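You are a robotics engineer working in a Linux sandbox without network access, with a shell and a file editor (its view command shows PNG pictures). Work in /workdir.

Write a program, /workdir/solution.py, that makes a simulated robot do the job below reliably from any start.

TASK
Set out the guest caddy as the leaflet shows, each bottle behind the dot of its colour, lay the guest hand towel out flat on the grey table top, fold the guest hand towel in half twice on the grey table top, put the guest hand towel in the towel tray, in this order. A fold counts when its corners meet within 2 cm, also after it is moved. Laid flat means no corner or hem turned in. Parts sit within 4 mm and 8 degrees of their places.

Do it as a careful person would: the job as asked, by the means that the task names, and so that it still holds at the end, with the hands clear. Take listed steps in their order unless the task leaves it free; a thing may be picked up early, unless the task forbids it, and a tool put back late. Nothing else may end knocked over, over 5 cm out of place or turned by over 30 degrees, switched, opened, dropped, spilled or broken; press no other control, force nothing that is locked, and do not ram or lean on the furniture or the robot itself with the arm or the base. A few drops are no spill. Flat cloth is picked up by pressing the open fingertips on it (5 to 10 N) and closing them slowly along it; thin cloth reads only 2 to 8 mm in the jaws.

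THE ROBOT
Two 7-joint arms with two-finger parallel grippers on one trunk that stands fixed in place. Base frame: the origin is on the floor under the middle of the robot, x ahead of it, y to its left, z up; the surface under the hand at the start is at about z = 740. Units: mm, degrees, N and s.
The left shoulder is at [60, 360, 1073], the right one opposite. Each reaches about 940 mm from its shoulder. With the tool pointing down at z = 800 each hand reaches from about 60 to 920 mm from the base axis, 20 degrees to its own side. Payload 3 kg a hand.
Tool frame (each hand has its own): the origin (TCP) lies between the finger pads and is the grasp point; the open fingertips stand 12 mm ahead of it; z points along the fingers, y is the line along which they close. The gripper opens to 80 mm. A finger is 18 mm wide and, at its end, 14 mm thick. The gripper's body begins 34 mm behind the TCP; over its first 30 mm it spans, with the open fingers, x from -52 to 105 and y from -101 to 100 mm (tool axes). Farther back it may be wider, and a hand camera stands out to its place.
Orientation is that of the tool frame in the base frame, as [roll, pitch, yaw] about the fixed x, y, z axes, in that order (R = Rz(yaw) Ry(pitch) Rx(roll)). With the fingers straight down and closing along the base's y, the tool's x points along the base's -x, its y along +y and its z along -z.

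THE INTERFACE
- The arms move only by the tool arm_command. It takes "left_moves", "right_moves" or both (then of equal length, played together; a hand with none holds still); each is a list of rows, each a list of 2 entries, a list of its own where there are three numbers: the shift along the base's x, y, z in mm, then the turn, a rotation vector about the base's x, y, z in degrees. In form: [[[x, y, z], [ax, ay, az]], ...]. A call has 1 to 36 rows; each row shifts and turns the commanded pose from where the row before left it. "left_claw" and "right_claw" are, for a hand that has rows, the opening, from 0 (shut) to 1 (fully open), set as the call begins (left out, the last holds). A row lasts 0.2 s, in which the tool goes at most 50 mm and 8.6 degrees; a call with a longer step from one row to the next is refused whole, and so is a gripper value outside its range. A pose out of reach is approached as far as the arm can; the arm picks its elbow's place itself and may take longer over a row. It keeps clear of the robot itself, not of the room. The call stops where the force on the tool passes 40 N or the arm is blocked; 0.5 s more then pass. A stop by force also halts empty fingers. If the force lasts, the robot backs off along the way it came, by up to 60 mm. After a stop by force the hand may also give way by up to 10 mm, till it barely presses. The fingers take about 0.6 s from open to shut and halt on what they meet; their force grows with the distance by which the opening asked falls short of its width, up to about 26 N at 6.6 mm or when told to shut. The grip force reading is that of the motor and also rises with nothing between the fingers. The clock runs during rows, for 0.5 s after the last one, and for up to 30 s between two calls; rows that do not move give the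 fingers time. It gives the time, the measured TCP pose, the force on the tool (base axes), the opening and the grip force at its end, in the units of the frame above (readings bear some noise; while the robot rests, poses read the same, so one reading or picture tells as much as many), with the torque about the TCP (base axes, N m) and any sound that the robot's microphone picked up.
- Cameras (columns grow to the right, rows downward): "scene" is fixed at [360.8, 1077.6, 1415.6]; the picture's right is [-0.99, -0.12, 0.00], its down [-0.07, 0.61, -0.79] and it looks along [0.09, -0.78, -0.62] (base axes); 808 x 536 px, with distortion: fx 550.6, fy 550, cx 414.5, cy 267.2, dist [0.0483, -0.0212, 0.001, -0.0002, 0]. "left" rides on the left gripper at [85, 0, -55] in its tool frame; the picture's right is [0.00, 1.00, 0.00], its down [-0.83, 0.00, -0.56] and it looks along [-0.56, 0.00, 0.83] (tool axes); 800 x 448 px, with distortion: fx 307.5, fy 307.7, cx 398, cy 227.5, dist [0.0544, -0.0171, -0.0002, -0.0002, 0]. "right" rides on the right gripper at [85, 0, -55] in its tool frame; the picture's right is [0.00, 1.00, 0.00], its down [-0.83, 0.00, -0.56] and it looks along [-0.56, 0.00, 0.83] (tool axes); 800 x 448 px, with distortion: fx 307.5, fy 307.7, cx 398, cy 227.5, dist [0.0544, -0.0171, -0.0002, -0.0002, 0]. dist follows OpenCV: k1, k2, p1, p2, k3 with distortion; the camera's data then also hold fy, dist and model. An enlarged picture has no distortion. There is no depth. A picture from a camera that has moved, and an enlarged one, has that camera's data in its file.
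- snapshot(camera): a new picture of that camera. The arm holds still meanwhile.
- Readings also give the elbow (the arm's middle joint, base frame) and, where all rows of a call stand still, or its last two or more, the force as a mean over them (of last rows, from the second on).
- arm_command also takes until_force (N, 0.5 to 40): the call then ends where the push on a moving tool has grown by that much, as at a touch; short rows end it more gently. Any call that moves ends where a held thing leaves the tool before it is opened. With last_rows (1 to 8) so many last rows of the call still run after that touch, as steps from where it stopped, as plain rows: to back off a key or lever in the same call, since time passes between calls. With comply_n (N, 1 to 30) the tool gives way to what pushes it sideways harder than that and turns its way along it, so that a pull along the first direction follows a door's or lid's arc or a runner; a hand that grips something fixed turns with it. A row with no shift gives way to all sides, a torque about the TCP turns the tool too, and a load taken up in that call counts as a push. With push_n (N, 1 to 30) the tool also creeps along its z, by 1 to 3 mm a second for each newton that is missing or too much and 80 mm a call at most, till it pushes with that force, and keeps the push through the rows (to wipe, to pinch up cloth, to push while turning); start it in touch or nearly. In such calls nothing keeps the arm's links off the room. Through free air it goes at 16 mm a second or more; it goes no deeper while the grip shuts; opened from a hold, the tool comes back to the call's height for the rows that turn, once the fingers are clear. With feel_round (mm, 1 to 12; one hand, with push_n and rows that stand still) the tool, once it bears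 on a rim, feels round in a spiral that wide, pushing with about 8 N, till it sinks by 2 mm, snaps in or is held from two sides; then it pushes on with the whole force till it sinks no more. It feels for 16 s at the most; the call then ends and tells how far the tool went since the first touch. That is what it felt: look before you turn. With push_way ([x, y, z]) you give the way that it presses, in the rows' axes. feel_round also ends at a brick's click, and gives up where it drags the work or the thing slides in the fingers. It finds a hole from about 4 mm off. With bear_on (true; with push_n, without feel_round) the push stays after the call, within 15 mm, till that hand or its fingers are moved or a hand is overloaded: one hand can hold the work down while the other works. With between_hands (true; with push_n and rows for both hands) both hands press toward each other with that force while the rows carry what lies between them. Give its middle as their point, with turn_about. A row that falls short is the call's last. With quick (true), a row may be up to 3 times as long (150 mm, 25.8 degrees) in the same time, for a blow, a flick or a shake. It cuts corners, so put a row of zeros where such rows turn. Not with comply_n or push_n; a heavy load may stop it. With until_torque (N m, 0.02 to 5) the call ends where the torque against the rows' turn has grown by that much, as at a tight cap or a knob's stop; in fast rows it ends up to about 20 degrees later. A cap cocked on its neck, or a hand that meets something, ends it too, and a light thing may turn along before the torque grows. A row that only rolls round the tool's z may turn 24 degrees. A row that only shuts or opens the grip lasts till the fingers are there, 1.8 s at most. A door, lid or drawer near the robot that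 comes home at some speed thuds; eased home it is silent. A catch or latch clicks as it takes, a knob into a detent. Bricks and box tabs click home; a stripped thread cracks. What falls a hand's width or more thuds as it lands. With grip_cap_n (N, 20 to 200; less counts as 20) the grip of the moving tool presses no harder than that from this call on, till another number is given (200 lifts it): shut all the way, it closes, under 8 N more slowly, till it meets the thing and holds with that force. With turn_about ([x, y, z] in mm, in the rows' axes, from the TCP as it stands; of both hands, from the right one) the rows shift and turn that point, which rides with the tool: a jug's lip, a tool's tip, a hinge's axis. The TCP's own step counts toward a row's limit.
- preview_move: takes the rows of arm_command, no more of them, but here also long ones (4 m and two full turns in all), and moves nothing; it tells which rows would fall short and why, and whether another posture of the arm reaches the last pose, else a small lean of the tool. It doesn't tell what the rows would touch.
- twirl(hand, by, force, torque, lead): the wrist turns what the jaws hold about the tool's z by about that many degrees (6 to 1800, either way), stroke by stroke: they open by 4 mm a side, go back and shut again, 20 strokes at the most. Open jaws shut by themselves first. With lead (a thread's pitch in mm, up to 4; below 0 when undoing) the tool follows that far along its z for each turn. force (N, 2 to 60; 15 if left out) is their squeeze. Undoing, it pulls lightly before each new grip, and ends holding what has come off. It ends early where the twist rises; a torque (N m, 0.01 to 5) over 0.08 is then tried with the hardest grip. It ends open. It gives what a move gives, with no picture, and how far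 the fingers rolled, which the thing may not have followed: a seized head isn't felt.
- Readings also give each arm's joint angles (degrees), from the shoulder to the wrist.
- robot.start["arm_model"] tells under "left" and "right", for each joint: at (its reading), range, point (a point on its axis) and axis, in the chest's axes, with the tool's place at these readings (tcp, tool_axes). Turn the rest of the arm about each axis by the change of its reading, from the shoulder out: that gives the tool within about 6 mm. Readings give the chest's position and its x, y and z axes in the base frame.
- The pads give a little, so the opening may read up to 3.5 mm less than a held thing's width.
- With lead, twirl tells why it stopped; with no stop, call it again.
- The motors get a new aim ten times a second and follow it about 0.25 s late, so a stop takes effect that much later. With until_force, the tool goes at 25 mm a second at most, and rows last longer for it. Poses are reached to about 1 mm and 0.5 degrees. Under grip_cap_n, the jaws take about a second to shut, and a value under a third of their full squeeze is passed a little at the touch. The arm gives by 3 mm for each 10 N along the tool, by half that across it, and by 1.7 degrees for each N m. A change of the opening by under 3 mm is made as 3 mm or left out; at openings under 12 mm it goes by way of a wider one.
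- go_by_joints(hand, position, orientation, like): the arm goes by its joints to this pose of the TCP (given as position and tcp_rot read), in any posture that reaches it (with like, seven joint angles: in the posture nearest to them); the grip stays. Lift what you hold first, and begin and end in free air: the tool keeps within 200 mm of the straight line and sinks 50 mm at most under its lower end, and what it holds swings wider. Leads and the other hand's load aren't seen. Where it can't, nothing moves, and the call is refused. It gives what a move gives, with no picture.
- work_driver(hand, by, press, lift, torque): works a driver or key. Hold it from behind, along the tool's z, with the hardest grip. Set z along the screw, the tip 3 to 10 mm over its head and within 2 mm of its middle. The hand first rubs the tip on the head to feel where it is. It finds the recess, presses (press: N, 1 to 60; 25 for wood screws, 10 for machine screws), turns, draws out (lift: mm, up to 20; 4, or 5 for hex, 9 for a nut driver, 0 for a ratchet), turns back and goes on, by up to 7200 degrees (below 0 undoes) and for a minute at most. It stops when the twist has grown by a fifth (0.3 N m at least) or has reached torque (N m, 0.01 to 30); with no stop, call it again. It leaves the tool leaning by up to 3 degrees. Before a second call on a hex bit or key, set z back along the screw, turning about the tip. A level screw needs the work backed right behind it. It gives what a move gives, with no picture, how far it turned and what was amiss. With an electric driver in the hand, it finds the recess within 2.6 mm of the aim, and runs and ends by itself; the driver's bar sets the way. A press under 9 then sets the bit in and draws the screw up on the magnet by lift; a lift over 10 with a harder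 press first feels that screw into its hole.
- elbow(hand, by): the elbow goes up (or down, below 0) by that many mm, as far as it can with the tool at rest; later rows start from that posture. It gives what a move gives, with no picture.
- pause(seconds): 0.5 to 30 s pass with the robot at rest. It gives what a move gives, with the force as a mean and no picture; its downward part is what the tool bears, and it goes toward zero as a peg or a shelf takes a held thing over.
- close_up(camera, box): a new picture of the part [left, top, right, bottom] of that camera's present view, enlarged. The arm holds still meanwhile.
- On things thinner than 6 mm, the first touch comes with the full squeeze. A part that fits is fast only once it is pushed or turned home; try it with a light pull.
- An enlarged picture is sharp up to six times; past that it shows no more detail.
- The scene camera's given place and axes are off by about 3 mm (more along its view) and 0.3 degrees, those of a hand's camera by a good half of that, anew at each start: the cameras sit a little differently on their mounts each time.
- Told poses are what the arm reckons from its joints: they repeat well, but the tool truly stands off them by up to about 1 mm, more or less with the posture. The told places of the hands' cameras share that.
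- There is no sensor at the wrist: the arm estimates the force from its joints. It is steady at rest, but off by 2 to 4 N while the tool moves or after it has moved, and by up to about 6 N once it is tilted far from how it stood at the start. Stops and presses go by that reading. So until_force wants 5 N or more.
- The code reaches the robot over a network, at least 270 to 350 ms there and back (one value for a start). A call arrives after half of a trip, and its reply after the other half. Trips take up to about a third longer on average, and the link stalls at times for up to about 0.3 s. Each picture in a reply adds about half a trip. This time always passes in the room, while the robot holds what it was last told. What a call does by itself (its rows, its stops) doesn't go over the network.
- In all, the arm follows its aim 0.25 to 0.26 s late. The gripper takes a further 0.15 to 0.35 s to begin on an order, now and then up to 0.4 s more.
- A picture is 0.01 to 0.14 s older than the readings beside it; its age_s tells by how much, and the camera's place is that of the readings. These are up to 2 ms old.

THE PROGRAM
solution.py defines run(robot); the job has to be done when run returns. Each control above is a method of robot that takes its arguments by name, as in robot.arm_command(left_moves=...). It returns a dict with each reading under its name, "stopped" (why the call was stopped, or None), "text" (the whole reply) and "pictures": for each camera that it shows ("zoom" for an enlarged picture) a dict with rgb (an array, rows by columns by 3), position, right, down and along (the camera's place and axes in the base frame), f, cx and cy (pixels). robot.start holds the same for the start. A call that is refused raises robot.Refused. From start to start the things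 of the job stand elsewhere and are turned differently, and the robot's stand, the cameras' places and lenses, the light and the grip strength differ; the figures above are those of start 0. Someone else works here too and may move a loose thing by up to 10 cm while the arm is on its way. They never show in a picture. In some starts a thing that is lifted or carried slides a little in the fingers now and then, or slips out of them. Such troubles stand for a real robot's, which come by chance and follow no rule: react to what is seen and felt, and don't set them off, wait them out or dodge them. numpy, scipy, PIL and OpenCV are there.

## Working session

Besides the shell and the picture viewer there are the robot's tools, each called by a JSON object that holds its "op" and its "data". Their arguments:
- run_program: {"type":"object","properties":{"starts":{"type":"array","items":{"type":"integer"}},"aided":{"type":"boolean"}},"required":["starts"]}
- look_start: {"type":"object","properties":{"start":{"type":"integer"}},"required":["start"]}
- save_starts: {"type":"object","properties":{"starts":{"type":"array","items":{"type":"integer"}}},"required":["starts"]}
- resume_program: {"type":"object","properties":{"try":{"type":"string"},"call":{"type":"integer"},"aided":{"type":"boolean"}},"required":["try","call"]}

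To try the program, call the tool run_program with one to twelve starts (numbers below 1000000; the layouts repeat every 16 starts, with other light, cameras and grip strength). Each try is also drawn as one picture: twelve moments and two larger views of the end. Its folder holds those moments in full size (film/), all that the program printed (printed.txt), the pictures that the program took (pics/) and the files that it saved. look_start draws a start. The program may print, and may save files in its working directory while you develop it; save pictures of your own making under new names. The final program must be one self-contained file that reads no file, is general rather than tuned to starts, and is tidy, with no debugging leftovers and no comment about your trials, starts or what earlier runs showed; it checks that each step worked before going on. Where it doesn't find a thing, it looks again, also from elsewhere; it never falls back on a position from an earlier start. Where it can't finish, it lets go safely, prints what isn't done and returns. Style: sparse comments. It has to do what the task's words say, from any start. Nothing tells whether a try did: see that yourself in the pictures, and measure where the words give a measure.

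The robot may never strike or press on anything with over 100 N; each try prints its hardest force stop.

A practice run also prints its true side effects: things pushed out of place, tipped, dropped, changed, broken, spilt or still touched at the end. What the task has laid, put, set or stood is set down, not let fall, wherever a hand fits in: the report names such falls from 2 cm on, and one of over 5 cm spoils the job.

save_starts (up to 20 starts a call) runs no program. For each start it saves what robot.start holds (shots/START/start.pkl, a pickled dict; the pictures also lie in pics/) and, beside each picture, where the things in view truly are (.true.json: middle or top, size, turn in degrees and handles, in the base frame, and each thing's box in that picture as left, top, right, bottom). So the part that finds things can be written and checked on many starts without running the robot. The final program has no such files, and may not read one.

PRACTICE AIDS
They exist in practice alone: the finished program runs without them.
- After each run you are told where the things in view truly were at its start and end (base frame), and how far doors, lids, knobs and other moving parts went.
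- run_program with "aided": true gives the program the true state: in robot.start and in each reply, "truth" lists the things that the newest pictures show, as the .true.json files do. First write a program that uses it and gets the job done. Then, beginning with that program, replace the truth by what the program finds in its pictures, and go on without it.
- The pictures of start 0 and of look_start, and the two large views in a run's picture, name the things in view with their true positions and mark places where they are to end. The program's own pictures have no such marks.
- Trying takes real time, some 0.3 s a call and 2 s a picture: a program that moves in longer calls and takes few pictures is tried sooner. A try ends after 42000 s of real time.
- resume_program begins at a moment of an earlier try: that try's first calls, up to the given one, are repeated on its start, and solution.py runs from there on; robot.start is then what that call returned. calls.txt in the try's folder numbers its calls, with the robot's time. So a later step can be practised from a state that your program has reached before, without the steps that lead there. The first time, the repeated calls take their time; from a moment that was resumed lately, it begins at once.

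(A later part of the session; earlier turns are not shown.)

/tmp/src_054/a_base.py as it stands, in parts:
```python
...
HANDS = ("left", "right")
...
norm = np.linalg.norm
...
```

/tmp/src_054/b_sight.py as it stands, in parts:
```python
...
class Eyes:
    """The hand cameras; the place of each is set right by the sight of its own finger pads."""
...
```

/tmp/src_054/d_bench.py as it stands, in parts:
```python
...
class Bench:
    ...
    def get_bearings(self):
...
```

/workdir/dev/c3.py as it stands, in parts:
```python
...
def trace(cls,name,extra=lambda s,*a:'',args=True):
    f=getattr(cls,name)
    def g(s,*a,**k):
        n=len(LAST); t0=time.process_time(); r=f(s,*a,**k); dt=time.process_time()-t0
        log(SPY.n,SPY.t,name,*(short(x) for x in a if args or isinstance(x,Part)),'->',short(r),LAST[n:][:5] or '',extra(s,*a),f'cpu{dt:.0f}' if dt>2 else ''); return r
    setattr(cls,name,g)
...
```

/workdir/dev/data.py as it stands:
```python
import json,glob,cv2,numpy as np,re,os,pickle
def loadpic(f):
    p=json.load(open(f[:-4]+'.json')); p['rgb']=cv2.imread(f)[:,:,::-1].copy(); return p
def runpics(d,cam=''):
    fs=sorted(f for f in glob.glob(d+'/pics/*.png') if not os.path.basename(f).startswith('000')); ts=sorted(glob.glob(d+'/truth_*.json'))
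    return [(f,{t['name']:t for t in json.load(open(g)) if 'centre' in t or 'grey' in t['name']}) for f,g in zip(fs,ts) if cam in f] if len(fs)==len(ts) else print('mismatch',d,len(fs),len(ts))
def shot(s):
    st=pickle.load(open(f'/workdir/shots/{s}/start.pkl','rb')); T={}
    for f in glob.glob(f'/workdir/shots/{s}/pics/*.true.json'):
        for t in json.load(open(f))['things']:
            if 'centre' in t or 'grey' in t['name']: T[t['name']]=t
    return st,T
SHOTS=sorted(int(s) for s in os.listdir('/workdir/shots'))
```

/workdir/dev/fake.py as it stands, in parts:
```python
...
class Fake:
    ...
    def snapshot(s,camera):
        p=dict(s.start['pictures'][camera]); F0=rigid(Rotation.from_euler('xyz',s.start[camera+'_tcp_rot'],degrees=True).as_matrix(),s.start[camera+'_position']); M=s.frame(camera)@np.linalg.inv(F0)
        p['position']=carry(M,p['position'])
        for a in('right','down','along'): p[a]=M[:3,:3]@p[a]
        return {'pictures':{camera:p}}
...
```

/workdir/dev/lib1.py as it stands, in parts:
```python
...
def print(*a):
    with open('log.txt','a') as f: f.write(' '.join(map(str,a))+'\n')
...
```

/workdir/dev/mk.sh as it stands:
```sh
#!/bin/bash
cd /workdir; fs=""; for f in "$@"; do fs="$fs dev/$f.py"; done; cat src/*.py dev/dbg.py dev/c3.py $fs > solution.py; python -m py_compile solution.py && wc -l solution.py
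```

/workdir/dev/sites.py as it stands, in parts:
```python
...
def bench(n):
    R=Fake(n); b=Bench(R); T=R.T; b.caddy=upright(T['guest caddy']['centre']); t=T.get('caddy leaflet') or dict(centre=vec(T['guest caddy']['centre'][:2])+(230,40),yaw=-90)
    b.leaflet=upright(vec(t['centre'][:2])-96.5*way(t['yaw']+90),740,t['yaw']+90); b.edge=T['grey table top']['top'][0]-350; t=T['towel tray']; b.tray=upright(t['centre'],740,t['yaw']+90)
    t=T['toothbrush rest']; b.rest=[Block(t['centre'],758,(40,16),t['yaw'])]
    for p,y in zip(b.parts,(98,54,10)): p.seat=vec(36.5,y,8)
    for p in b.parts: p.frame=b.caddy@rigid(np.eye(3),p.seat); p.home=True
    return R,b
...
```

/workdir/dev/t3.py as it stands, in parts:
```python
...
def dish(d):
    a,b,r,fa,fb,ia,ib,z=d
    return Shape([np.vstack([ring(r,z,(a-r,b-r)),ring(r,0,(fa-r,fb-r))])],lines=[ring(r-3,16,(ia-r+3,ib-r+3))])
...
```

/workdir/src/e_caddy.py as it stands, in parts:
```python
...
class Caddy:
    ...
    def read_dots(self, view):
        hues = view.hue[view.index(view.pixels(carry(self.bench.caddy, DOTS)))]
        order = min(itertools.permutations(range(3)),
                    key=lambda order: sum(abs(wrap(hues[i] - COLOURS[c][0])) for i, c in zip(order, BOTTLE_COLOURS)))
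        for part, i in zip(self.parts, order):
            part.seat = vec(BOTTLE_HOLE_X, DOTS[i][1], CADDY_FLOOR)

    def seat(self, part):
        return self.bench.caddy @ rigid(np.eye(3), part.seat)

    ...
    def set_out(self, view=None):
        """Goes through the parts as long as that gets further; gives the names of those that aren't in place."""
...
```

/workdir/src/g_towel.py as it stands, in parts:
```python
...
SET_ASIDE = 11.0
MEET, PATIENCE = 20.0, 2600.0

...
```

```bash
cd /workdir; cat dev/dbg.py | head -60; cat > dev/z2.py <<'EOF'
def do_job(bench, undone):
    view = bench.get_bearings()
    caddy = Caddy(bench)
    caddy.read_dots(view)
    for p in bench.parts[:5]:
        p.home, p.frame = True, caddy.seat(p)
    caddy.dish.strayed = True
    caddy.look_over = lambda: None
    undone["caddy"] = caddy.set_out(view)
_E=Eyes.__init__
def einit(s,arms):
    arms.robot.start["pictures"]={h:arms.robot.snapshot(camera=h)["pictures"][h] for h in HANDS}
    _E(s,arms)
Eyes.__init__=einit
trace(Caddy,'lower'); trace(Caddy,'grasp',args=False); trace(Caddy,'insert',args=False)
EOF
bash dev/mk.sh w0 w8 z2; grep -n "start\[" dev/x*.py dev/w*.py dev/y*.py | head; cd dev; timeout 200 python fake.py 3 2>&1 | tail -5
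```

```text
import time
np.set_printoptions(suppress=True,precision=1,linewidth=200)
def log(*a):
    with open('log.txt','a') as f: f.write(' '.join(map(str,a))+'\n')
class Spy:
    def __init__(s,r): s._r=r; s.start=r.start; s.Refused=r.Refused; s.truth={}; s.n=0; s.t=0; s.note(r.start)
    def note(s,r):
        for t in r.get('truth') or []:
            if 'centre' in t or t['name']=='grey table top': s.truth[t['name']]=t
        s.seen=[t['name'] for t in r.get('truth') or []]
    def __getattr__(s,n):
        f=getattr(s._r,n)
        def g(**k):
            try: r=f(**k)
            except s.Refused as e:
                log('  REFUSED',n,e); raise
            s.n+=1; s.t=r.get('t',s.t)
            if 'pictures' in r and r['pictures']:
                s.note(r)
                if r.get('truth'):
                    import json; json.dump(r['truth'],open(f'truth_{s.n:03d}.json','w'))
            if n=='preview_move':
                if 'every row is' not in r['text']: log('  PREVIEW',s.n,r['text'][:260])
            elif r.get('stopped'): log('  STOP',s.n,s.t,r['stopped'][:160])
            for a in r:
                if 'out of reach' in a: log('  SHORT',s.n,s.t,a,r[a])
            return r
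        return g

def guarded(f):
    def run(robot):
        global SPY
        SPY=Spy(robot)
        try: f(SPY)
        except Exception:
            import traceback; log('CRASH',traceback.format_exc()[-900:])
    return run
2625 solution.py
dev/w9.py:24:    y=[t for t in robot.start['truth'] if t['name']=='towel tray' and 'centre' in t]; y=vec(y[0]['centre'][:2]) if y else vec(0,0)
3
   toothbrush False (83, 'right', array([ 344., -256.,  766.,   55.,   -9.,  -12.]), array([436., -88., 755.,  60.,  -8., -13.])) 2
  => [] 276
```

{"op": "resume_program", "data": {"try": "054_start330", "call": 174, "aided": true}}

```text
start 330: the program ran to its end; ended at 419 s after 59 calls; force stops 0; side effects: none; picture: runs/056_start330/film.png
truly, at the start (base frame, mm): guest shampoo bottle middle [525.0, -312.0, 786.0], turned -56.0 degrees; guest conditioner bottle middle [574.0, -410.0, 786.0], turned -112.0 degrees; guest lotion bottle middle [462.0, -221.0, 786.0], turned 67.0 degrees; guest beaker middle [473.0, -513.0, 783.0], turned -128.0 degrees; guest soap dish middle [558.0, -151.0, 748.0], turned 177.0 degrees; guest soap middle [648.0, -562.0, 751.0], turned -40.0 degrees; guest toothbrush middle [443.0, -365.0, 761.0], turned -14.0 degrees; guest hand towel middle [576.0, -14.0, 762.0], its own corners [[592.0, -81.0, 743.0], [677.0, -26.0, 743.0], [666.0, 76.0, 743.0], [423.0, 66.0, 747.0]], 29% lying open; grey table top top [738.0, 0.0, 740.0], turned -90.0 degrees; towel tray top [710.0, 375.0, 746.0], turned -68.0 degrees; toothbrush rest middle [450.0, -342.0, 749.0], turned -104.0 degrees; guest caddy middle [692.0, -360.0, 757.0], turned -90.0 degrees; towel tray middle [710.0, 375.0, 757.0], turned -68.0 degrees
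truly, at the end (base frame, mm): guest shampoo bottle middle [727.0, -262.0, 794.0], turned -56.0 degrees; guest conditioner bottle middle [729.0, -306.0, 794.0], turned -111.0 degrees; guest lotion bottle middle [729.0, -350.0, 794.0], turned 67.0 degrees; guest beaker middle [721.0, -407.0, 791.0], turned -127.0 degrees; guest soap dish middle [655.0, -295.0, 756.0], turned 90.0 degrees; guest soap middle [654.0, -293.0, 764.0], turned -90.0 degrees; guest toothbrush middle [729.0, -458.0, 832.0], turned -89.0 degrees; towel tray top [710.0, 375.0, 746.0], turned -68.0 degrees
Not done, towel: folding it and putting it in the tray
```

```bash
cd /workdir; cat src/*.py > solution.py; cut -c1-260 runs/056_start330/log.txt
```

```text
10 328.9 plan soap dish -> [Plan(57 right [ 651. -256.  771.    0.    5.   -1.] [ 651. -256.  769.   -0.   10.   -0.]) True]   
18 345.0 grasp soap dish -> True   
  STOP 29 365.0 stopped in row 2 (right hand): the force on the tool changed by as much as was asked; the commanded pose now lies on the row's line, as far along as the tool go
29 365.0 lower right [ 652.  -256.1  767.9    0.4   11.6   -0.9] -> 0.48   
29 365.0 insert soap dish -> True [0.63, 0.52, 0.72, 0.43, 0.11]  
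33 370.4 is_home soap dish . -> True [0.41, 0.18, 0.25, 0.14, 0.75] T[655.0, -295.0] z748.0 tilt0 yaw90.0 seat[ 652.4 -297. ] 
33 370.4 put_in soap dish -> True [0.54, 0.63, 0.52, 0.72, 0.43]  
36 374.0 plan soap -> [Plan(45 right [ 644. -565.  763.   50.    6.    8.] [ 650. -296.  778.    0.   10.    0.]) True]   
44 389.6 grasp soap -> True   
53 404.8 lower right [ 648.  -296.   779.7    0.6    9.    -0.1] -> -2.19   
53 404.8 insert soap -> True [0.58, 0.38, 0.14, 0.45, 0.19]  
57 409.3 is_home soap . -> True [0.43, 0.45, 0.33, 0.16, 0.73] T[654.0, -293.0] z753.0 tilt0 yaw-90.0 seat[ 651.6 -296.9] 
57 409.3 put_in soap -> True [0.8, 0.58, 0.38, 0.14, 0.45]  cpu2
57 409.3 set_out -> [] [0.67, 0.82, 0.82, 0.56, 0.57]  cpu5
```

```bash
cd /workdir; sed -i 's/MEET, PATIENCE = 20.0, 2600.0/MEET, PATIENCE = 20.0, 2900.0/' src/g_towel.py; cat src/*.py > solution.py; python -m py_compile solution.py; cp -r src /tmp/src_057; head -30 solution.py; grep -n "#" solution.py | grep -v "^.*# ---" | cut -c1-170; grep -n "open(\|print(\|truth\|pickle\|\.load\|imwrite\|save" solution.py; python - <<'EOF'
import ast,re
s=open('/workdir/solution.py').read(); t=ast.parse(s)
names=[n.name for n in ast.walk(t) if isinstance(n,(ast.FunctionDef,ast.ClassDef))]
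names+=[x.id for n in t.body if isinstance(n,ast.Assign) for g in n.targets for x in ast.walk(g) if isinstance(x,ast.Name)]
names+=[(a.asname or a.name) for n in t.body if isinstance(n,(ast.Import,ast.ImportFrom)) for a in n.names]
print('unused:',[n for n in set(names) if len(re.findall(r'\b'+re.escape(n)+r'\b',s))<2])
EOF
cd dev; timeout 100 python faketowel.py w0.py,w8.py,y2.py,y1t.py 1 2>&1 | tail -4 | cut -c1-200; cd ..; cat src/*.py | cmp - solution.py
```

```text
"""Sets out the guest caddy, then lays out, folds and puts away the guest hand towel.

A pose is [x, y, z, yaw, lean x, lean y]: the tool points down, is turned by yaw (at 0 its camera
is on the robot's side), and its fingers then lean toward (lean x, lean y) by that many degrees.
"""
import copy
import itertools
import math
from collections import namedtuple

import cv2
import numpy as np
from scipy.optimize import minimize
from scipy.spatial import cKDTree
from scipy.spatial.transform import Rotation

TABLE = 740.0
HANDS = ("left", "right")
SIDE = {"left": 1, "right": -1}
OTHER = {"left": "right", "right": "left"}
SHOULDER = {"left": np.array([60.0, 360, 1073]), "right": np.array([60.0, -360, 1073])}
CAMERA_AT = np.array([85.0, 0, -55])
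FINGERTIP = 12.0
DOWNWARD = np.diag([-1.0, 1, -1])
STILL = [[0, 0, 0], [0, 0, 0]]
norm = np.linalg.norm


class GiveUp(Exception):
    """A step can't be finished."""
249:            # Only once the fingers have come to rest does their gap tell whether they are empty.
324:# Hue, its tolerance and least saturation, in the plane (log R/G, log B/G) with the table at 0.
640:# In the caddy's frame, x leads away from the robot and z starts at the table.
669:# The leaflet's frame lies at the middle of its front edge; its face leans back.
1341:            # A dish that has caught on the rim of its recess leans the way it has to go.
1588:# The inner finger pins the cloth so deep from its edge. The outer one pushes the edge up against it, and by its height
1589:# over the table takes that many of the layers. What ends up in the jaws falls flat again when they open.
1746:# In the second fold the upper layer takes the shorter way round, so the first one sets it a little aside.
2182:        # A single hem is tipped forward and let out of narrow jaws, or it may fall back on itself.
2224:            # A thin grip holds less of the hem.
2234:            # Carrying the packet will shift its upper half toward the hem end.
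1016:    def in_the_open(self, part, frame):
1021:        return part.freedoms(frame, 8) if self.in_the_open(part, frame) else part.leeway(frame)
1064:                floating = self.in_the_open(part, frame) and carry(frame, part.outline())[:, 2].min() > TABLE + 4
1073:            if best[0] > 0.66 and self.in_the_open(part, best[1]):
2426:        print("Stopped:", reason)
2428:    print("\n".join(f"Not done, {job}: {', '.join(what)}" for job, what in undone.items() if what) or "Done.")
unused: []
BAD ['transfer', 'transfer', 'carry'] left [748.2 361.4 786.  -96.    0.    0. ] 606 -51
BAD ['take_corner', 'pinch', 'pinch'] left [777.9 385.  786.2 -10.2   0.2   1.1] 635 33
BAD ['square_up', 'square_up', 'carry'] left [773.7 361.9 782.6 -10.2   0.2   1.1] 631 35
  t 1009
```

{"op": "run_program", "data": {"starts": [336,337,338,339,340,341,342,343,344,345,346,350], "aided": false}}

```text
start 336: the program ran to its end; ended at 949 s after 482 calls; force stops 0; side effects: none; picture: runs/057_start336/film.png
truly, at the start (base frame, mm): guest shampoo bottle middle [392.0, -57.0, 786.0], turned -105.0 degrees; guest conditioner bottle middle [401.0, -124.0, 786.0], turned -81.0 degrees; guest lotion bottle middle [530.0, 3.0, 786.0], turned 49.0 degrees; guest beaker middle [419.0, -332.0, 783.0], turned 76.0 degrees; guest soap dish middle [416.0, -207.0, 748.0], turned -90.0 degrees; guest soap middle [389.0, 14.0, 751.0], turned -128.0 degrees; guest toothbrush middle [327.0, -206.0, 761.0], turned -6.0 degrees; guest hand towel middle [465.0, 258.0, 761.0], its own corners [[486.0, 194.0, 743.0], [562.0, 259.0, 743.0], [553.0, 345.0, 743.0], [307.0, 329.0, 744.0]], 29% lying open; grey table top top [638.0, 200.0, 740.0], turned -90.0 degrees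; towel tray top [496.0, 592.0, 746.0], turned -86.0 degrees; guest caddy middle [592.0, -160.0, 757.0], turned -90.0 degrees; toothbrush rest middle [330.0, -182.0, 749.0], turned -96.0 degrees; caddy leaflet middle [829.0, -127.0, 873.0], turned -99.0 degrees; towel tray middle [496.0, 592.0, 757.0], turned -86.0 degrees
truly, at the end (base frame, mm): guest lotion bottle middle [628.0, -149.0, 794.0], turned 48.0 degrees; guest beaker middle [623.0, -206.0, 791.0], turned 107.0 degrees; guest soap dish middle [557.0, -94.0, 756.0], turned -90.0 degrees; guest soap middle [556.0, -94.0, 764.0], turned 90.0 degrees; guest toothbrush middle [629.0, -260.0, 832.0], turned -88.0 degrees; guest hand towel middle [504.0, 578.0, 758.0], its own corners [[599.0, 642.0, 778.0], [601.0, 646.0, 749.0], [587.0, 659.0, 755.0], [603.0, 659.0, 760.0]], 27% lying open; towel tray top [496.0, 592.0, 746.0], turned -86.0 degrees; towel tray middle [496.0, 592.0, 757.0], turned -86.0 degrees
Done.

start 337: the program ran to its end; ended at 893 s after 454 calls; force stops 0; side effects: none; picture: runs/057_start337/film.png
truly, at the start (base frame, mm): guest shampoo bottle middle [536.0, -304.0, 786.0], turned -77.0 degrees; guest conditioner bottle middle [527.0, -399.0, 786.0], turned -119.0 degrees; guest lotion bottle middle [709.0, -120.0, 786.0], turned 60.0 degrees; guest beaker middle [669.0, -528.0, 783.0], turned -93.0 degrees; guest soap dish middle [504.0, -160.0, 748.0], turned -106.0 degrees; guest soap middle [586.0, -470.0, 751.0], turned -98.0 degrees; guest toothbrush middle [471.0, -354.0, 761.0], turned 4.0 degrees; guest hand towel middle [665.0, 56.0, 762.0], its own corners [[708.0, -6.0, 743.0], [769.0, 61.0, 743.0], [714.0, 187.0, 743.0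], [489.0, 79.0, 751.0]], 32% lying open; grey table top top [738.0, 0.0, 740.0], turned -90.0 degrees; towel tray top [702.0, 367.0, 746.0], turned -100.0 degrees; toothbrush rest middle [470.0, -330.0, 749.0], turned -86.0 degrees; guest caddy middle [692.0, -360.0, 757.0], turned -90.0 degrees; towel tray middle [702.0, 367.0, 757.0], turned -100.0 degrees
truly, at the end (base frame, mm): guest shampoo bottle middle [727.0, -263.0, 794.0], turned -76.0 degrees; guest conditioner bottle middle [727.0, -306.0, 794.0], turned -118.0 degrees; guest lotion bottle middle [728.0, -350.0, 794.0], turned 61.0 degrees; guest beaker middle [721.0, -407.0, 791.0], turned -92.0 degrees; guest soap dish middle [656.0, -296.0, 756.0], turned -90.0 degrees; guest soap middle [655.0, -295.0, 764.0], turned -90.0 degrees; guest hand towel middle [710.0, 351.0, 758.0], its own corners [[818.0, 394.0, 778.0], [821.0, 387.0, 749.0], [816.0, 401.0, 754.0], [824.0, 406.0, 757.0]], 27% lying open; grey table top top [738.0, 0.0, 740.0], turned -90.0 degrees; towel tray top [702.0, 367.0, 746.0], turned -100.0 degrees
Done.

start 338: the program ran to its end; ended at 637 s after 346 calls; force stops 0; side effects: none; picture: runs/057_start338/film.png
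truly, at the start (base frame, mm): guest shampoo bottle middle [456.0, -272.0, 786.0], turned -75.0 degrees; guest conditioner bottle middle [504.0, -356.0, 786.0], turned -73.0 degrees; guest lotion bottle middle [627.0, -190.0, 786.0], turned 150.0 degrees; guest beaker middle [405.0, -535.0, 783.0], turned -145.0 degrees; guest soap dish middle [499.0, -126.0, 748.0], turned 168.0 degrees; guest soap middle [523.0, -475.0, 751.0], turned 98.0 degrees; guest toothbrush middle [399.0, -397.0, 761.0], turned 2.0 degrees; guest hand towel middle [534.0, -11.0, 763.0], its own corners [[572.0, -74.0, 743.0], [634.0, 3.0, 743.0], [595.0, 107.0, 743.0], [361.0, 25.0, 748.0]], 31% lying open; grey table top top [688.0, 0.0, 740.0], turned -90.0 degrees; towel tray top [577.0, 376.0, 746.0], turned -85.0 degrees; guest caddy middle [642.0, -360.0, 757.0], turned -90.0 degrees; toothbrush rest middle [400.0, -373.0, 749.0], turned -88.0 degrees; towel tray middle [577.0, 376.0, 757.0], turned -85.0 degrees; caddy leaflet middle [857.0, -412.0, 873.0], turned -87.0 degrees
truly, at the end (base frame, mm): guest shampoo bottle middle [679.0, -262.0, 794.0], turned -75.0 degrees; guest conditioner bottle middle [678.0, -305.0, 794.0], turned -74.0 degrees; guest lotion bottle middle [679.0, -350.0, 794.0], turned 150.0 degrees; guest beaker middle [672.0, -406.0, 791.0], turned -146.0 degrees; guest soap dish middle [606.0, -294.0, 756.0], turned 90.0 degrees; guest soap middle [606.0, -293.0, 764.0], turned 90.0 degrees; guest toothbrush middle [677.0, -458.0, 832.0], turned -85.0 degrees; guest hand towel middle [586.0, 364.0, 758.0], its own corners [[683.0, 428.0, 775.0], [682.0, 430.0, 749.0], [683.0, 433.0, 754.0], [678.0, 446.0, 758.0]], 27% lying open; grey table top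 top [688.0, 0.0, 740.0], turned -90.0 degrees; towel tray top [577.0, 376.0, 746.0], turned -85.0 degrees
Done.

start 339: the program ran to its end; ended at 671 s after 350 calls; force stops 0; side effects: none; picture: runs/057_start339/film.png
truly, at the start (base frame, mm): guest shampoo bottle middle [403.0, -168.0, 786.0], turned -92.0 degrees; guest conditioner bottle middle [491.0, -310.0, 786.0], turned -75.0 degrees; guest lotion bottle middle [489.0, -104.0, 786.0], turned 80.0 degrees; guest beaker middle [482.0, -374.0, 783.0], turned 179.0 degrees; guest soap dish middle [374.0, -439.0, 748.0], turned 0.0 degrees; guest soap middle [457.0, -239.0, 751.0], turned -39.0 degrees; guest toothbrush middle [331.0, -274.0, 761.0], turned -35.0 degrees; guest hand towel middle [467.0, 102.0, 761.0], its own corners [[466.0, 32.0, 743.0], [560.0, 66.0, 743.0], [583.0, 159.0, 743.0], [339.0, 221.0, 748.0]], 30% lying open; grey table top top [638.0, 100.0, 740.0], turned -90.0 degrees; towel tray top [488.0, 505.0, 746.0], turned -81.0 degrees; guest caddy middle [592.0, -260.0, 757.0], turned -90.0 degrees; caddy leaflet middle [802.0, -173.0, 873.0], turned -92.0 degrees; toothbrush rest middle [345.0, -255.0, 749.0], turned -125.0 degrees
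truly, at the end (base frame, mm): guest shampoo bottle middle [627.0, -162.0, 794.0], turned -91.0 degrees; guest conditioner bottle middle [627.0, -205.0, 794.0], turned -75.0 degrees; guest lotion bottle middle [629.0, -250.0, 794.0], turned 80.0 degrees; guest beaker middle [621.0, -305.0, 791.0], turned -180.0 degrees; guest soap dish middle [556.0, -195.0, 756.0], turned 90.0 degrees; guest soap middle [554.0, -195.0, 764.0], turned -90.0 degrees; guest toothbrush middle [628.0, -359.0, 832.0], turned -90.0 degrees; guest hand towel middle [492.0, 497.0, 758.0], its own corners [[576.0, 571.0, 749.0], [586.0, 569.0, 774.0], [591.0, 580.0, 758.0], [574.0, 582.0, 755.0]], 28% lying open; grey table top top [638.0, 100.0, 740.0], turned -90.0 degrees; towel tray top [488.0, 505.0, 746.0], turned -81.0 degrees; towel tray middle [488.0, 505.0, 757.0], turned -81.0 degrees
Done.

start 340: the program ran to its end; ended at 1147 s after 535 calls; force stops 0; side effects: none; picture: runs/057_start340/film.png
truly, at the start (base frame, mm): guest shampoo bottle middle [550.0, -338.0, 786.0], turned 27.0 degrees; guest conditioner bottle middle [585.0, -401.0, 786.0], turned -96.0 degrees; guest lotion bottle middle [581.0, -191.0, 786.0], turned -83.0 degrees; guest beaker middle [630.0, -569.0, 783.0], turned -133.0 degrees; guest soap dish middle [673.0, -110.0, 748.0], turned -72.0 degrees; guest soap middle [519.0, -411.0, 751.0], turned -126.0 degrees; guest toothbrush middle [468.0, -244.0, 761.0], turned 3.0 degrees; guest hand towel middle [595.0, -6.0, 767.0], its own corners [[601.0, -80.0, 743.0], [709.0, -117.0, 758.0], [673.0, -50.0, 778.0], [507.0, 121.0, 765.0]], 23% lying open; grey table top top [738.0, 0.0, 740.0], turned -90.0 degrees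; towel tray top [681.0, 419.0, 746.0], turned -72.0 degrees; guest caddy middle [692.0, -360.0, 757.0], turned -90.0 degrees; toothbrush rest middle [468.0, -220.0, 749.0], turned -87.0 degrees; towel tray middle [681.0, 419.0, 757.0], turned -72.0 degrees; caddy leaflet middle [926.0, -359.0, 873.0], turned -92.0 degrees
truly, at the end (base frame, mm): guest shampoo bottle middle [728.0, -262.0, 794.0], turned 28.0 degrees; guest conditioner bottle middle [727.0, -306.0, 794.0], turned -96.0 degrees; guest lotion bottle middle [727.0, -349.0, 794.0], turned -83.0 degrees; guest beaker middle [721.0, -406.0, 791.0], turned -133.0 degrees; guest soap dish middle [656.0, -295.0, 756.0], turned -90.0 degrees; guest soap middle [654.0, -295.0, 764.0], turned -89.0 degrees; guest toothbrush middle [727.0, -458.0, 832.0], turned -85.0 degrees; guest hand towel middle [686.0, 414.0, 758.0], its own corners [[773.0, 505.0, 759.0], [756.0, 507.0, 755.0], [756.0, 501.0, 749.0], [777.0, 496.0, 771.0]], 27% lying open; towel tray top [681.0, 419.0, 746.0], turned -72.0 degrees
Done.

start 341: the program ran to its end; ended at 3339 s after 1422 calls; force stops 0; side effects: none; picture: runs/057_start341/film.png
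truly, at the start (base frame, mm): guest shampoo bottle middle [492.0, -516.0, 786.0], turned -79.0 degrees; guest conditioner bottle middle [552.0, -568.0, 786.0], turned -55.0 degrees; guest lotion bottle middle [561.0, -480.0, 786.0], turned -120.0 degrees; guest beaker middle [618.0, -748.0, 783.0], turned 58.0 degrees; guest soap dish middle [461.0, -425.0, 748.0], turned -48.0 degrees; guest soap middle [629.0, -357.0, 751.0], turned -159.0 degrees; guest toothbrush middle [439.0, -574.0, 761.0], turned 0.0 degrees; guest hand towel middle [586.0, -165.0, 762.0], its own corners [[618.0, -229.0, 743.0], [684.0, -155.0, 743.0], [655.0, -57.0, 743.0], [412.0, -122.0, 750.0]], 31% lying open; grey table top top [738.0, -200.0, 740.0], turned -90.0 degrees; towel tray top [592.0, 119.0, 746.0], turned -115.0 degrees; toothbrush rest middle [440.0, -550.0, 749.0], turned -90.0 degrees; towel tray middle [592.0, 119.0, 757.0], turned -115.0 degrees; guest caddy middle [692.0, -560.0, 757.0], turned -90.0 degrees
truly, at the end (base frame, mm): guest shampoo bottle middle [727.0, -461.0, 794.0], turned -78.0 degrees; guest conditioner bottle middle [728.0, -506.0, 794.0], turned -54.0 degrees; guest lotion bottle middle [727.0, -550.0, 794.0], turned -119.0 degrees; guest beaker middle [721.0, -606.0, 791.0], turned 59.0 degrees; guest soap dish middle [655.0, -495.0, 756.0], turned -90.0 degrees; guest soap middle [657.0, -495.0, 764.0], turned -91.0 degrees; guest toothbrush middle [728.0, -658.0, 832.0], turned -84.0 degrees; guest hand towel middle [598.0, 131.0, 758.0], its own corners [[669.0, 31.0, 761.0], [666.0, 26.0, 756.0], [666.0, 39.0, 749.0], [680.0, 52.0, 766.0]], 27% lying open; grey table top top [738.0, -200.0, 740.0], turned -90.0 degrees; towel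 tray top [589.0, 129.0, 746.0], turned -115.0 degrees; toothbrush rest middle [440.0, -550.0, 749.0], turned -90.0 degrees
Not done, towel: its corners meeting within 2 cm

start 342: the program ran to its end; ended at 1059 s after 538 calls; force stops 0; side effects: none; picture: runs/057_start342/film.png
truly, at the start (base frame, mm): guest shampoo bottle middle [527.0, -348.0, 786.0], turned -116.0 degrees; guest conditioner bottle middle [572.0, -422.0, 786.0], turned -62.0 degrees; guest lotion bottle middle [544.0, -259.0, 786.0], turned -116.0 degrees; guest beaker middle [485.0, -512.0, 783.0], turned -132.0 degrees; guest soap dish middle [505.0, -194.0, 748.0], turned -174.0 degrees; guest soap middle [613.0, -581.0, 751.0], turned -149.0 degrees; guest toothbrush middle [459.0, -369.0, 761.0], turned 8.0 degrees; guest hand towel middle [559.0, 25.0, 762.0], its own corners [[569.0, -44.0, 743.0], [658.0, 7.0, 743.0], [660.0, 98.0, 743.0], [413.0, 118.0, 752.0]], 30% lying open; grey table top top [738.0, 0.0, 740.0], turned -90.0 degrees; towel tray top [644.0, 351.0, 746.0], turned -68.0 degrees; toothbrush rest middle [457.0, -345.0, 749.0], turned -82.0 degrees; towel tray middle [644.0, 351.0, 757.0], turned -68.0 degrees; guest caddy middle [692.0, -360.0, 757.0], turned -90.0 degrees
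truly, at the end (base frame, mm): guest shampoo bottle middle [727.0, -262.0, 794.0], turned -115.0 degrees; guest conditioner bottle middle [728.0, -306.0, 794.0], turned -62.0 degrees; guest lotion bottle middle [728.0, -349.0, 794.0], turned -115.0 degrees; guest beaker middle [722.0, -407.0, 791.0], turned -131.0 degrees; guest soap dish middle [655.0, -295.0, 756.0], turned 90.0 degrees; guest soap middle [654.0, -294.0, 764.0], turned -89.0 degrees; guest toothbrush middle [729.0, -459.0, 832.0], turned -89.0 degrees; guest hand towel middle [644.0, 341.0, 758.0], its own corners [[719.0, 429.0, 749.0], [713.0, 433.0, 770.0], [716.0, 444.0, 762.0], [719.0, 441.0, 756.0]], 27% lying open; grey table top top [738.0, 0.0, 740.0], turned -90.0 degrees; towel tray top [644.0, 351.0, 746.0], turned -68.0 degrees
Done.

start 343: the program ran to its end; ended at 1333 s after 598 calls; force stops 0; side effects: none; picture: runs/057_start343/film.png
truly, at the start (base frame, mm): guest shampoo bottle middle [517.0, -238.0, 786.0], turned -74.0 degrees; guest conditioner bottle middle [457.0, -206.0, 786.0], turned -107.0 degrees; guest lotion bottle middle [632.0, -84.0, 786.0], turned -81.0 degrees; guest beaker middle [518.0, -423.0, 783.0], turned -135.0 degrees; guest soap dish middle [443.0, -84.0, 748.0], turned -19.0 degrees; guest soap middle [459.0, -317.0, 751.0], turned -97.0 degrees; guest toothbrush middle [390.0, -254.0, 761.0], turned 3.0 degrees; guest hand towel middle [560.0, 168.0, 761.0], its own corners [[583.0, 101.0, 743.0], [658.0, 165.0, 743.0], [643.0, 267.0, 743.0], [400.0, 240.0, 750.0]], 31% lying open; grey table top top [688.0, 100.0, 740.0], turned -90.0 degrees; towel tray top [634.0, 421.0, 746.0], turned -79.0 degrees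; guest caddy middle [642.0, -260.0, 757.0], turned -90.0 degrees; toothbrush rest middle [390.0, -230.0, 749.0], turned -87.0 degrees; caddy leaflet middle [878.0, -207.0, 873.0], turned -90.0 degrees; towel tray middle [634.0, 421.0, 757.0], turned -79.0 degrees
truly, at the end (base frame, mm): guest shampoo bottle middle [679.0, -163.0, 794.0], turned -74.0 degrees; guest conditioner bottle middle [679.0, -206.0, 794.0], turned -106.0 degrees; guest lotion bottle middle [679.0, -251.0, 794.0], turned -77.0 degrees; guest beaker middle [672.0, -307.0, 791.0], turned -135.0 degrees; guest soap dish middle [607.0, -195.0, 756.0], turned -90.0 degrees; guest soap middle [606.0, -194.0, 764.0], turned -91.0 degrees; guest toothbrush middle [678.0, -360.0, 832.0], turned -88.0 degrees; guest hand towel middle [638.0, 414.0, 758.0], its own corners [[732.0, 501.0, 759.0], [719.0, 501.0, 754.0], [719.0, 494.0, 749.0], [732.0, 491.0, 768.0]], 27% lying open; grey table top top [688.0, 100.0, 740.0], turned -90.0 degrees; towel tray top [634.0, 421.0, 746.0], turned -79.0 degrees
Done.

start 344: the program ran to its end; ended at 719 s after 380 calls; force stops 0; side effects: none; picture: runs/057_start344/film.png
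truly, at the start (base frame, mm): guest shampoo bottle middle [458.0, -277.0, 786.0], turned -167.0 degrees; guest conditioner bottle middle [514.0, -324.0, 786.0], turned -109.0 degrees; guest lotion bottle middle [515.0, -236.0, 786.0], turned -18.0 degrees; guest beaker middle [502.0, -511.0, 783.0], turned -84.0 degrees; guest soap dish middle [501.0, -132.0, 748.0], turned 102.0 degrees; guest soap middle [500.0, -423.0, 751.0], turned -83.0 degrees; guest toothbrush middle [395.0, -379.0, 761.0], turned 1.0 degrees; guest hand towel middle [535.0, 144.0, 766.0], its own corners [[567.0, 83.0, 743.0], [632.0, 150.0, 743.0], [606.0, 247.0, 773.0], [369.0, 194.0, 744.0]], 28% lying open; grey table top top [688.0, 50.0, 740.0], turned -90.0 degrees; towel tray top [646.0, 365.0, 746.0], turned -64.0 degrees; towel tray middle [646.0, 365.0, 757.0], turned -64.0 degrees; toothbrush rest middle [396.0, -355.0, 749.0], turned -89.0 degrees; guest caddy middle [642.0, -310.0, 757.0], turned -90.0 degrees; caddy leaflet middle [851.0, -211.0, 873.0], turned -88.0 degrees
truly, at the end (base frame, mm): guest shampoo bottle middle [676.0, -212.0, 794.0], turned -166.0 degrees; guest conditioner bottle middle [677.0, -257.0, 794.0], turned -108.0 degrees; guest lotion bottle middle [677.0, -300.0, 794.0], turned -17.0 degrees; guest beaker middle [670.0, -357.0, 791.0], turned -83.0 degrees; guest soap dish middle [605.0, -246.0, 756.0], turned 90.0 degrees; guest soap middle [603.0, -246.0, 764.0], turned -89.0 degrees; guest toothbrush middle [678.0, -409.0, 832.0], turned -90.0 degrees; guest hand towel middle [653.0, 360.0, 757.0], its own corners [[725.0, 456.0, 771.0], [701.0, 460.0, 749.0], [704.0, 463.0, 755.0], [718.0, 468.0, 753.0]], 28% lying open; grey table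 top top [688.0, 50.0, 740.0], turned -90.0 degrees; towel tray top [646.0, 365.0, 746.0], turned -64.0 degrees
Done.

start 345: the program ran to its end; ended at 1424 s after 696 calls; force stops 0; side effects: none; picture: runs/057_start345/film.png
truly, at the start (base frame, mm): guest shampoo bottle middle [537.0, -326.0, 786.0], turned -88.0 degrees; guest conditioner bottle middle [518.0, -406.0, 786.0], turned -104.0 degrees; guest lotion bottle middle [649.0, -196.0, 786.0], turned -76.0 degrees; guest beaker middle [404.0, -519.0, 783.0], turned -141.0 degrees; guest soap dish middle [461.0, -320.0, 748.0], turned -79.0 degrees; guest soap middle [451.0, -432.0, 751.0], turned -84.0 degrees; guest toothbrush middle [380.0, -380.0, 761.0], turned -10.0 degrees; guest hand towel middle [541.0, -4.0, 762.0], its own corners [[577.0, -67.0, 743.0], [646.0, 13.0, 743.0], [619.0, 90.0, 743.0], [368.0, 39.0, 750.0]], 31% lying open; grey table top top [688.0, 0.0, 740.0], turned -90.0 degrees; towel tray top [629.0, 373.0, 746.0], turned -69.0 degrees; toothbrush rest middle [386.0, -357.0, 749.0], turned -100.0 degrees; towel tray middle [629.0, 373.0, 757.0], turned -69.0 degrees; guest caddy middle [642.0, -360.0, 757.0], turned -90.0 degrees
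truly, at the end (base frame, mm): guest shampoo bottle middle [677.0, -263.0, 794.0], turned -88.0 degrees; guest conditioner bottle middle [678.0, -306.0, 794.0], turned -104.0 degrees; guest lotion bottle middle [678.0, -350.0, 794.0], turned -61.0 degrees; guest beaker middle [672.0, -408.0, 791.0], turned -141.0 degrees; guest soap dish middle [605.0, -294.0, 756.0], turned -91.0 degrees; guest soap middle [604.0, -295.0, 764.0], turned -89.0 degrees; guest toothbrush middle [678.0, -458.0, 832.0], turned -88.0 degrees; guest hand towel middle [628.0, 363.0, 758.0], its own corners [[697.0, 456.0, 766.0], [705.0, 451.0, 749.0], [694.0, 459.0, 753.0], [695.0, 468.0, 757.0]], 27% lying open; towel tray top [622.0, 372.0, 746.0], turned -69.0 degrees
Done.

start 346: the program ran to its end; ended at 858 s after 447 calls; force stops 0; side effects: none; picture: runs/057_start346/film.png
truly, at the start (base frame, mm): guest shampoo bottle middle [524.0, -312.0, 786.0], turned -56.0 degrees; guest conditioner bottle middle [574.0, -410.0, 786.0], turned -112.0 degrees; guest lotion bottle middle [462.0, -221.0, 786.0], turned 67.0 degrees; guest beaker middle [473.0, -513.0, 783.0], turned -128.0 degrees; guest soap dish middle [558.0, -151.0, 748.0], turned 177.0 degrees; guest soap middle [648.0, -562.0, 751.0], turned -40.0 degrees; guest toothbrush middle [443.0, -365.0, 761.0], turned -14.0 degrees; guest hand towel middle [576.0, -14.0, 762.0], its own corners [[592.0, -81.0, 743.0], [677.0, -26.0, 743.0], [666.0, 76.0, 743.0], [423.0, 66.0, 747.0]], 29% lying open; grey table top top [738.0, 0.0, 740.0], turned -90.0 degrees; towel tray top [710.0, 374.0, 746.0], turned -68.0 degrees; guest caddy middle [692.0, -360.0, 757.0], turned -90.0 degrees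; toothbrush rest middle [450.0, -343.0, 749.0], turned -104.0 degrees; caddy leaflet middle [965.0, -327.0, 873.0], turned -90.0 degrees; towel tray middle [710.0, 374.0, 757.0], turned -68.0 degrees
truly, at the end (base frame, mm): guest shampoo bottle middle [727.0, -261.0, 794.0], turned -55.0 degrees; guest conditioner bottle middle [727.0, -305.0, 794.0], turned -111.0 degrees; guest lotion bottle middle [728.0, -349.0, 794.0], turned 69.0 degrees; guest beaker middle [721.0, -407.0, 791.0], turned -129.0 degrees; guest soap dish middle [654.0, -295.0, 756.0], turned 90.0 degrees; guest soap middle [654.0, -295.0, 764.0], turned -90.0 degrees; guest toothbrush middle [727.0, -460.0, 832.0], turned -88.0 degrees; guest hand towel middle [721.0, 368.0, 758.0], its own corners [[792.0, 465.0, 772.0], [787.0, 462.0, 749.0], [786.0, 471.0, 754.0], [790.0, 473.0, 759.0]], 27% lying open; towel tray top [710.0, 375.0, 746.0], turned -68.0 degrees
Done.

start 350: the program ran to its end; ended at 2037 s after 931 calls; force stops 0; side effects: none; picture: runs/057_start350/film.png
truly, at the start (base frame, mm): guest shampoo bottle middle [348.0, -99.0, 786.0], turned -17.0 degrees; guest conditioner bottle middle [383.0, -300.0, 786.0], turned -146.0 degrees; guest lotion bottle middle [438.0, -33.0, 786.0], turned 175.0 degrees; guest beaker middle [306.0, -399.0, 783.0], turned -75.0 degrees; guest soap dish middle [352.0, -14.0, 748.0], turned -147.0 degrees; guest soap middle [342.0, -167.0, 751.0], turned 94.0 degrees; guest toothbrush middle [287.0, -214.0, 761.0], turned 0.0 degrees; guest hand towel middle [445.0, 213.0, 761.0], its own corners [[448.0, 146.0, 743.0], [541.0, 188.0, 743.0], [555.0, 268.0, 743.0], [309.0, 320.0, 748.0]], 30%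 lying open; grey table top top [588.0, 150.0, 740.0], turned -90.0 degrees; towel tray top [449.0, 557.0, 746.0], turned -61.0 degrees; guest caddy middle [542.0, -210.0, 757.0], turned -90.0 degrees; caddy leaflet middle [765.0, -162.0, 873.0], turned -89.0 degrees; toothbrush rest middle [288.0, -190.0, 749.0], turned -90.0 degrees; towel tray middle [449.0, 557.0, 757.0], turned -61.0 degrees
truly, at the end (base frame, mm): guest conditioner bottle middle [579.0, -156.0, 794.0], turned -175.0 degrees; guest lotion bottle middle [579.0, -200.0, 794.0], turned 175.0 degrees; guest beaker middle [575.0, -256.0, 791.0], turned -91.0 degrees; guest soap dish middle [506.0, -145.0, 756.0], turned 90.0 degrees; guest soap middle [508.0, -145.0, 764.0], turned -90.0 degrees; guest toothbrush middle [579.0, -310.0, 832.0], turned -79.0 degrees; guest hand towel middle [461.0, 557.0, 758.0], its own corners [[521.0, 664.0, 755.0], [520.0, 669.0, 761.0], [529.0, 650.0, 767.0], [525.0, 656.0, 749.0]], 28% lying open; towel tray middle [448.0, 557.0, 757.0], turned -61.0 degrees
Done.
```

```bash
cd /workdir; cat > /tmp/j57.py <<'EOF'
import numpy as np, itertools
C={336:[[599,642,778],[601,646,749],[587,659,755],[603,659,760]],
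337:[[818,394,778],[821,387,749],[816,401,754],[824,406,757]],
338:[[683,428,775],[682,430,749],[683,433,754],[678,446,758]],
339:[[576,571,749],[586,569,774],[591,580,758],[574,582,755]],
340:[[773,505,759],[756,507,755],[756,501,749],[777,496,771]],
341:[[669,31,761],[666,26,756],[666,39,749],[680,52,766]],
342:[[719,429,749],[713,433,770],[716,444,762],[719,441,756]],
343:[[732,501,759],[719,501,754],[719,494,749],[732,491,768]],
344:[[725,456,771],[701,460,749],[704,463,755],[718,468,753]],
345:[[697,456,766],[705,451,749],[694,459,753],[695,468,757]],
346:[[792,465,772],[787,462,749],[786,471,754],[790,473,759]],
350:[[521,664,755],[520,669,761],[529,650,767],[525,656,749]]}
for s,c in C.items():
    c=np.array(c,float); d=lambda i,j:np.linalg.norm((c[i]-c[j])[:2])
    print(s,'all %.1f'%max(d(i,j) for i,j in itertools.combinations(range(4),2)),'edges',[round(d(i,(i+1)%4),1) for i in range(4)],'diag',round(d(0,2),1),round(d(1,3),1),'from mean %.1f'%np.linalg.norm((c-c.mean(0))[:,:2],axis=1).max())
EOF
python /tmp/j57.py; cat runs/057_start350/printed.txt; tail -30 runs/057_start350/calls.txt | tr '\n' ';'
```

```text
336 all 20.8 edges [np.float64(4.5), np.float64(19.1), np.float64(16.0), np.float64(17.5)] diag 20.8 13.2 from mean 12.9
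337 all 19.2 edges [np.float64(7.6), np.float64(14.9), np.float64(9.4), np.float64(13.4)] diag 7.3 19.2 from mean 10.1
338 all 18.7 edges [np.float64(2.2), np.float64(3.2), np.float64(13.9), np.float64(18.7)] diag 5.0 16.5 from mean 12.3
339 all 17.7 edges [np.float64(10.2), np.float64(12.1), np.float64(17.1), np.float64(11.2)] diag 17.5 17.7 from mean 10.3
340 all 23.7 edges [np.float64(17.1), np.float64(6.0), np.float64(21.6), np.float64(9.8)] diag 17.5 23.7 from mean 13.1
341 all 29.5 edges [np.float64(5.8), np.float64(13.0), np.float64(19.1), np.float64(23.7)] diag 8.5 29.5 from mean 17.9
342 all 15.3 edges [np.float64(7.2), np.float64(11.4), np.float64(4.2), np.float64(12.0)] diag 15.3 10.0 from mean 8.1
343 all 16.4 edges [np.float64(13.0), np.float64(7.0), np.float64(13.3), np.float64(10.0)] diag 14.8 16.4 from mean 8.7
344 all 24.3 edges [np.float64(24.3), np.float64(4.2), np.float64(14.9), np.float64(13.9)] diag 22.1 18.8 from mean 14.2
345 all 19.7 edges [np.float64(9.4), np.float64(13.6), np.float64(9.1), np.float64(12.2)] diag 4.2 19.7 from mean 10.4
346 all 11.4 edges [np.float64(5.8), np.float64(9.1), np.float64(4.5), np.float64(8.2)] diag 8.5 11.4 from mean 6.0
350 all 21.0 edges [np.float64(5.1), np.float64(21.0), np.float64(7.2), np.float64(8.9)] diag 16.1 13.9 from mean 11.1
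Done.
902 1978.9 s arm_command;903 1981.1 s arm_command;904 1983.2 s arm_command;905 1985.6 s arm_command;906 1985.9 s snapshot;907 1988.6 s arm_command;908 1988.9 s snapshot;909 1989.5 s preview_move;910 1992.1 s arm_command;911 1993.7 s arm_command;912 1995.7 s arm_command;913 1998.0 s arm_command;914 1999.9 s arm_command;915 2001.3 s arm_command;916 2003.5 s arm_command;917 2004.9 s arm_command;918 2007.2 s arm_command;919 2009.6 s arm_command;920 2011.6 s arm_command;921 2014.0 s arm_command;922 2014.3 s snapshot;923 2017.0 s arm_command;924 2017.3 s snapshot;925 2020.7 s arm_command;926 2023.5 s go_by_joints;927 2027.5 s arm_command;928 2027.9 s snapshot;929 2032.9 s arm_command;930 2033.2 s snapshot;931 2037.1 s arm_command;
```

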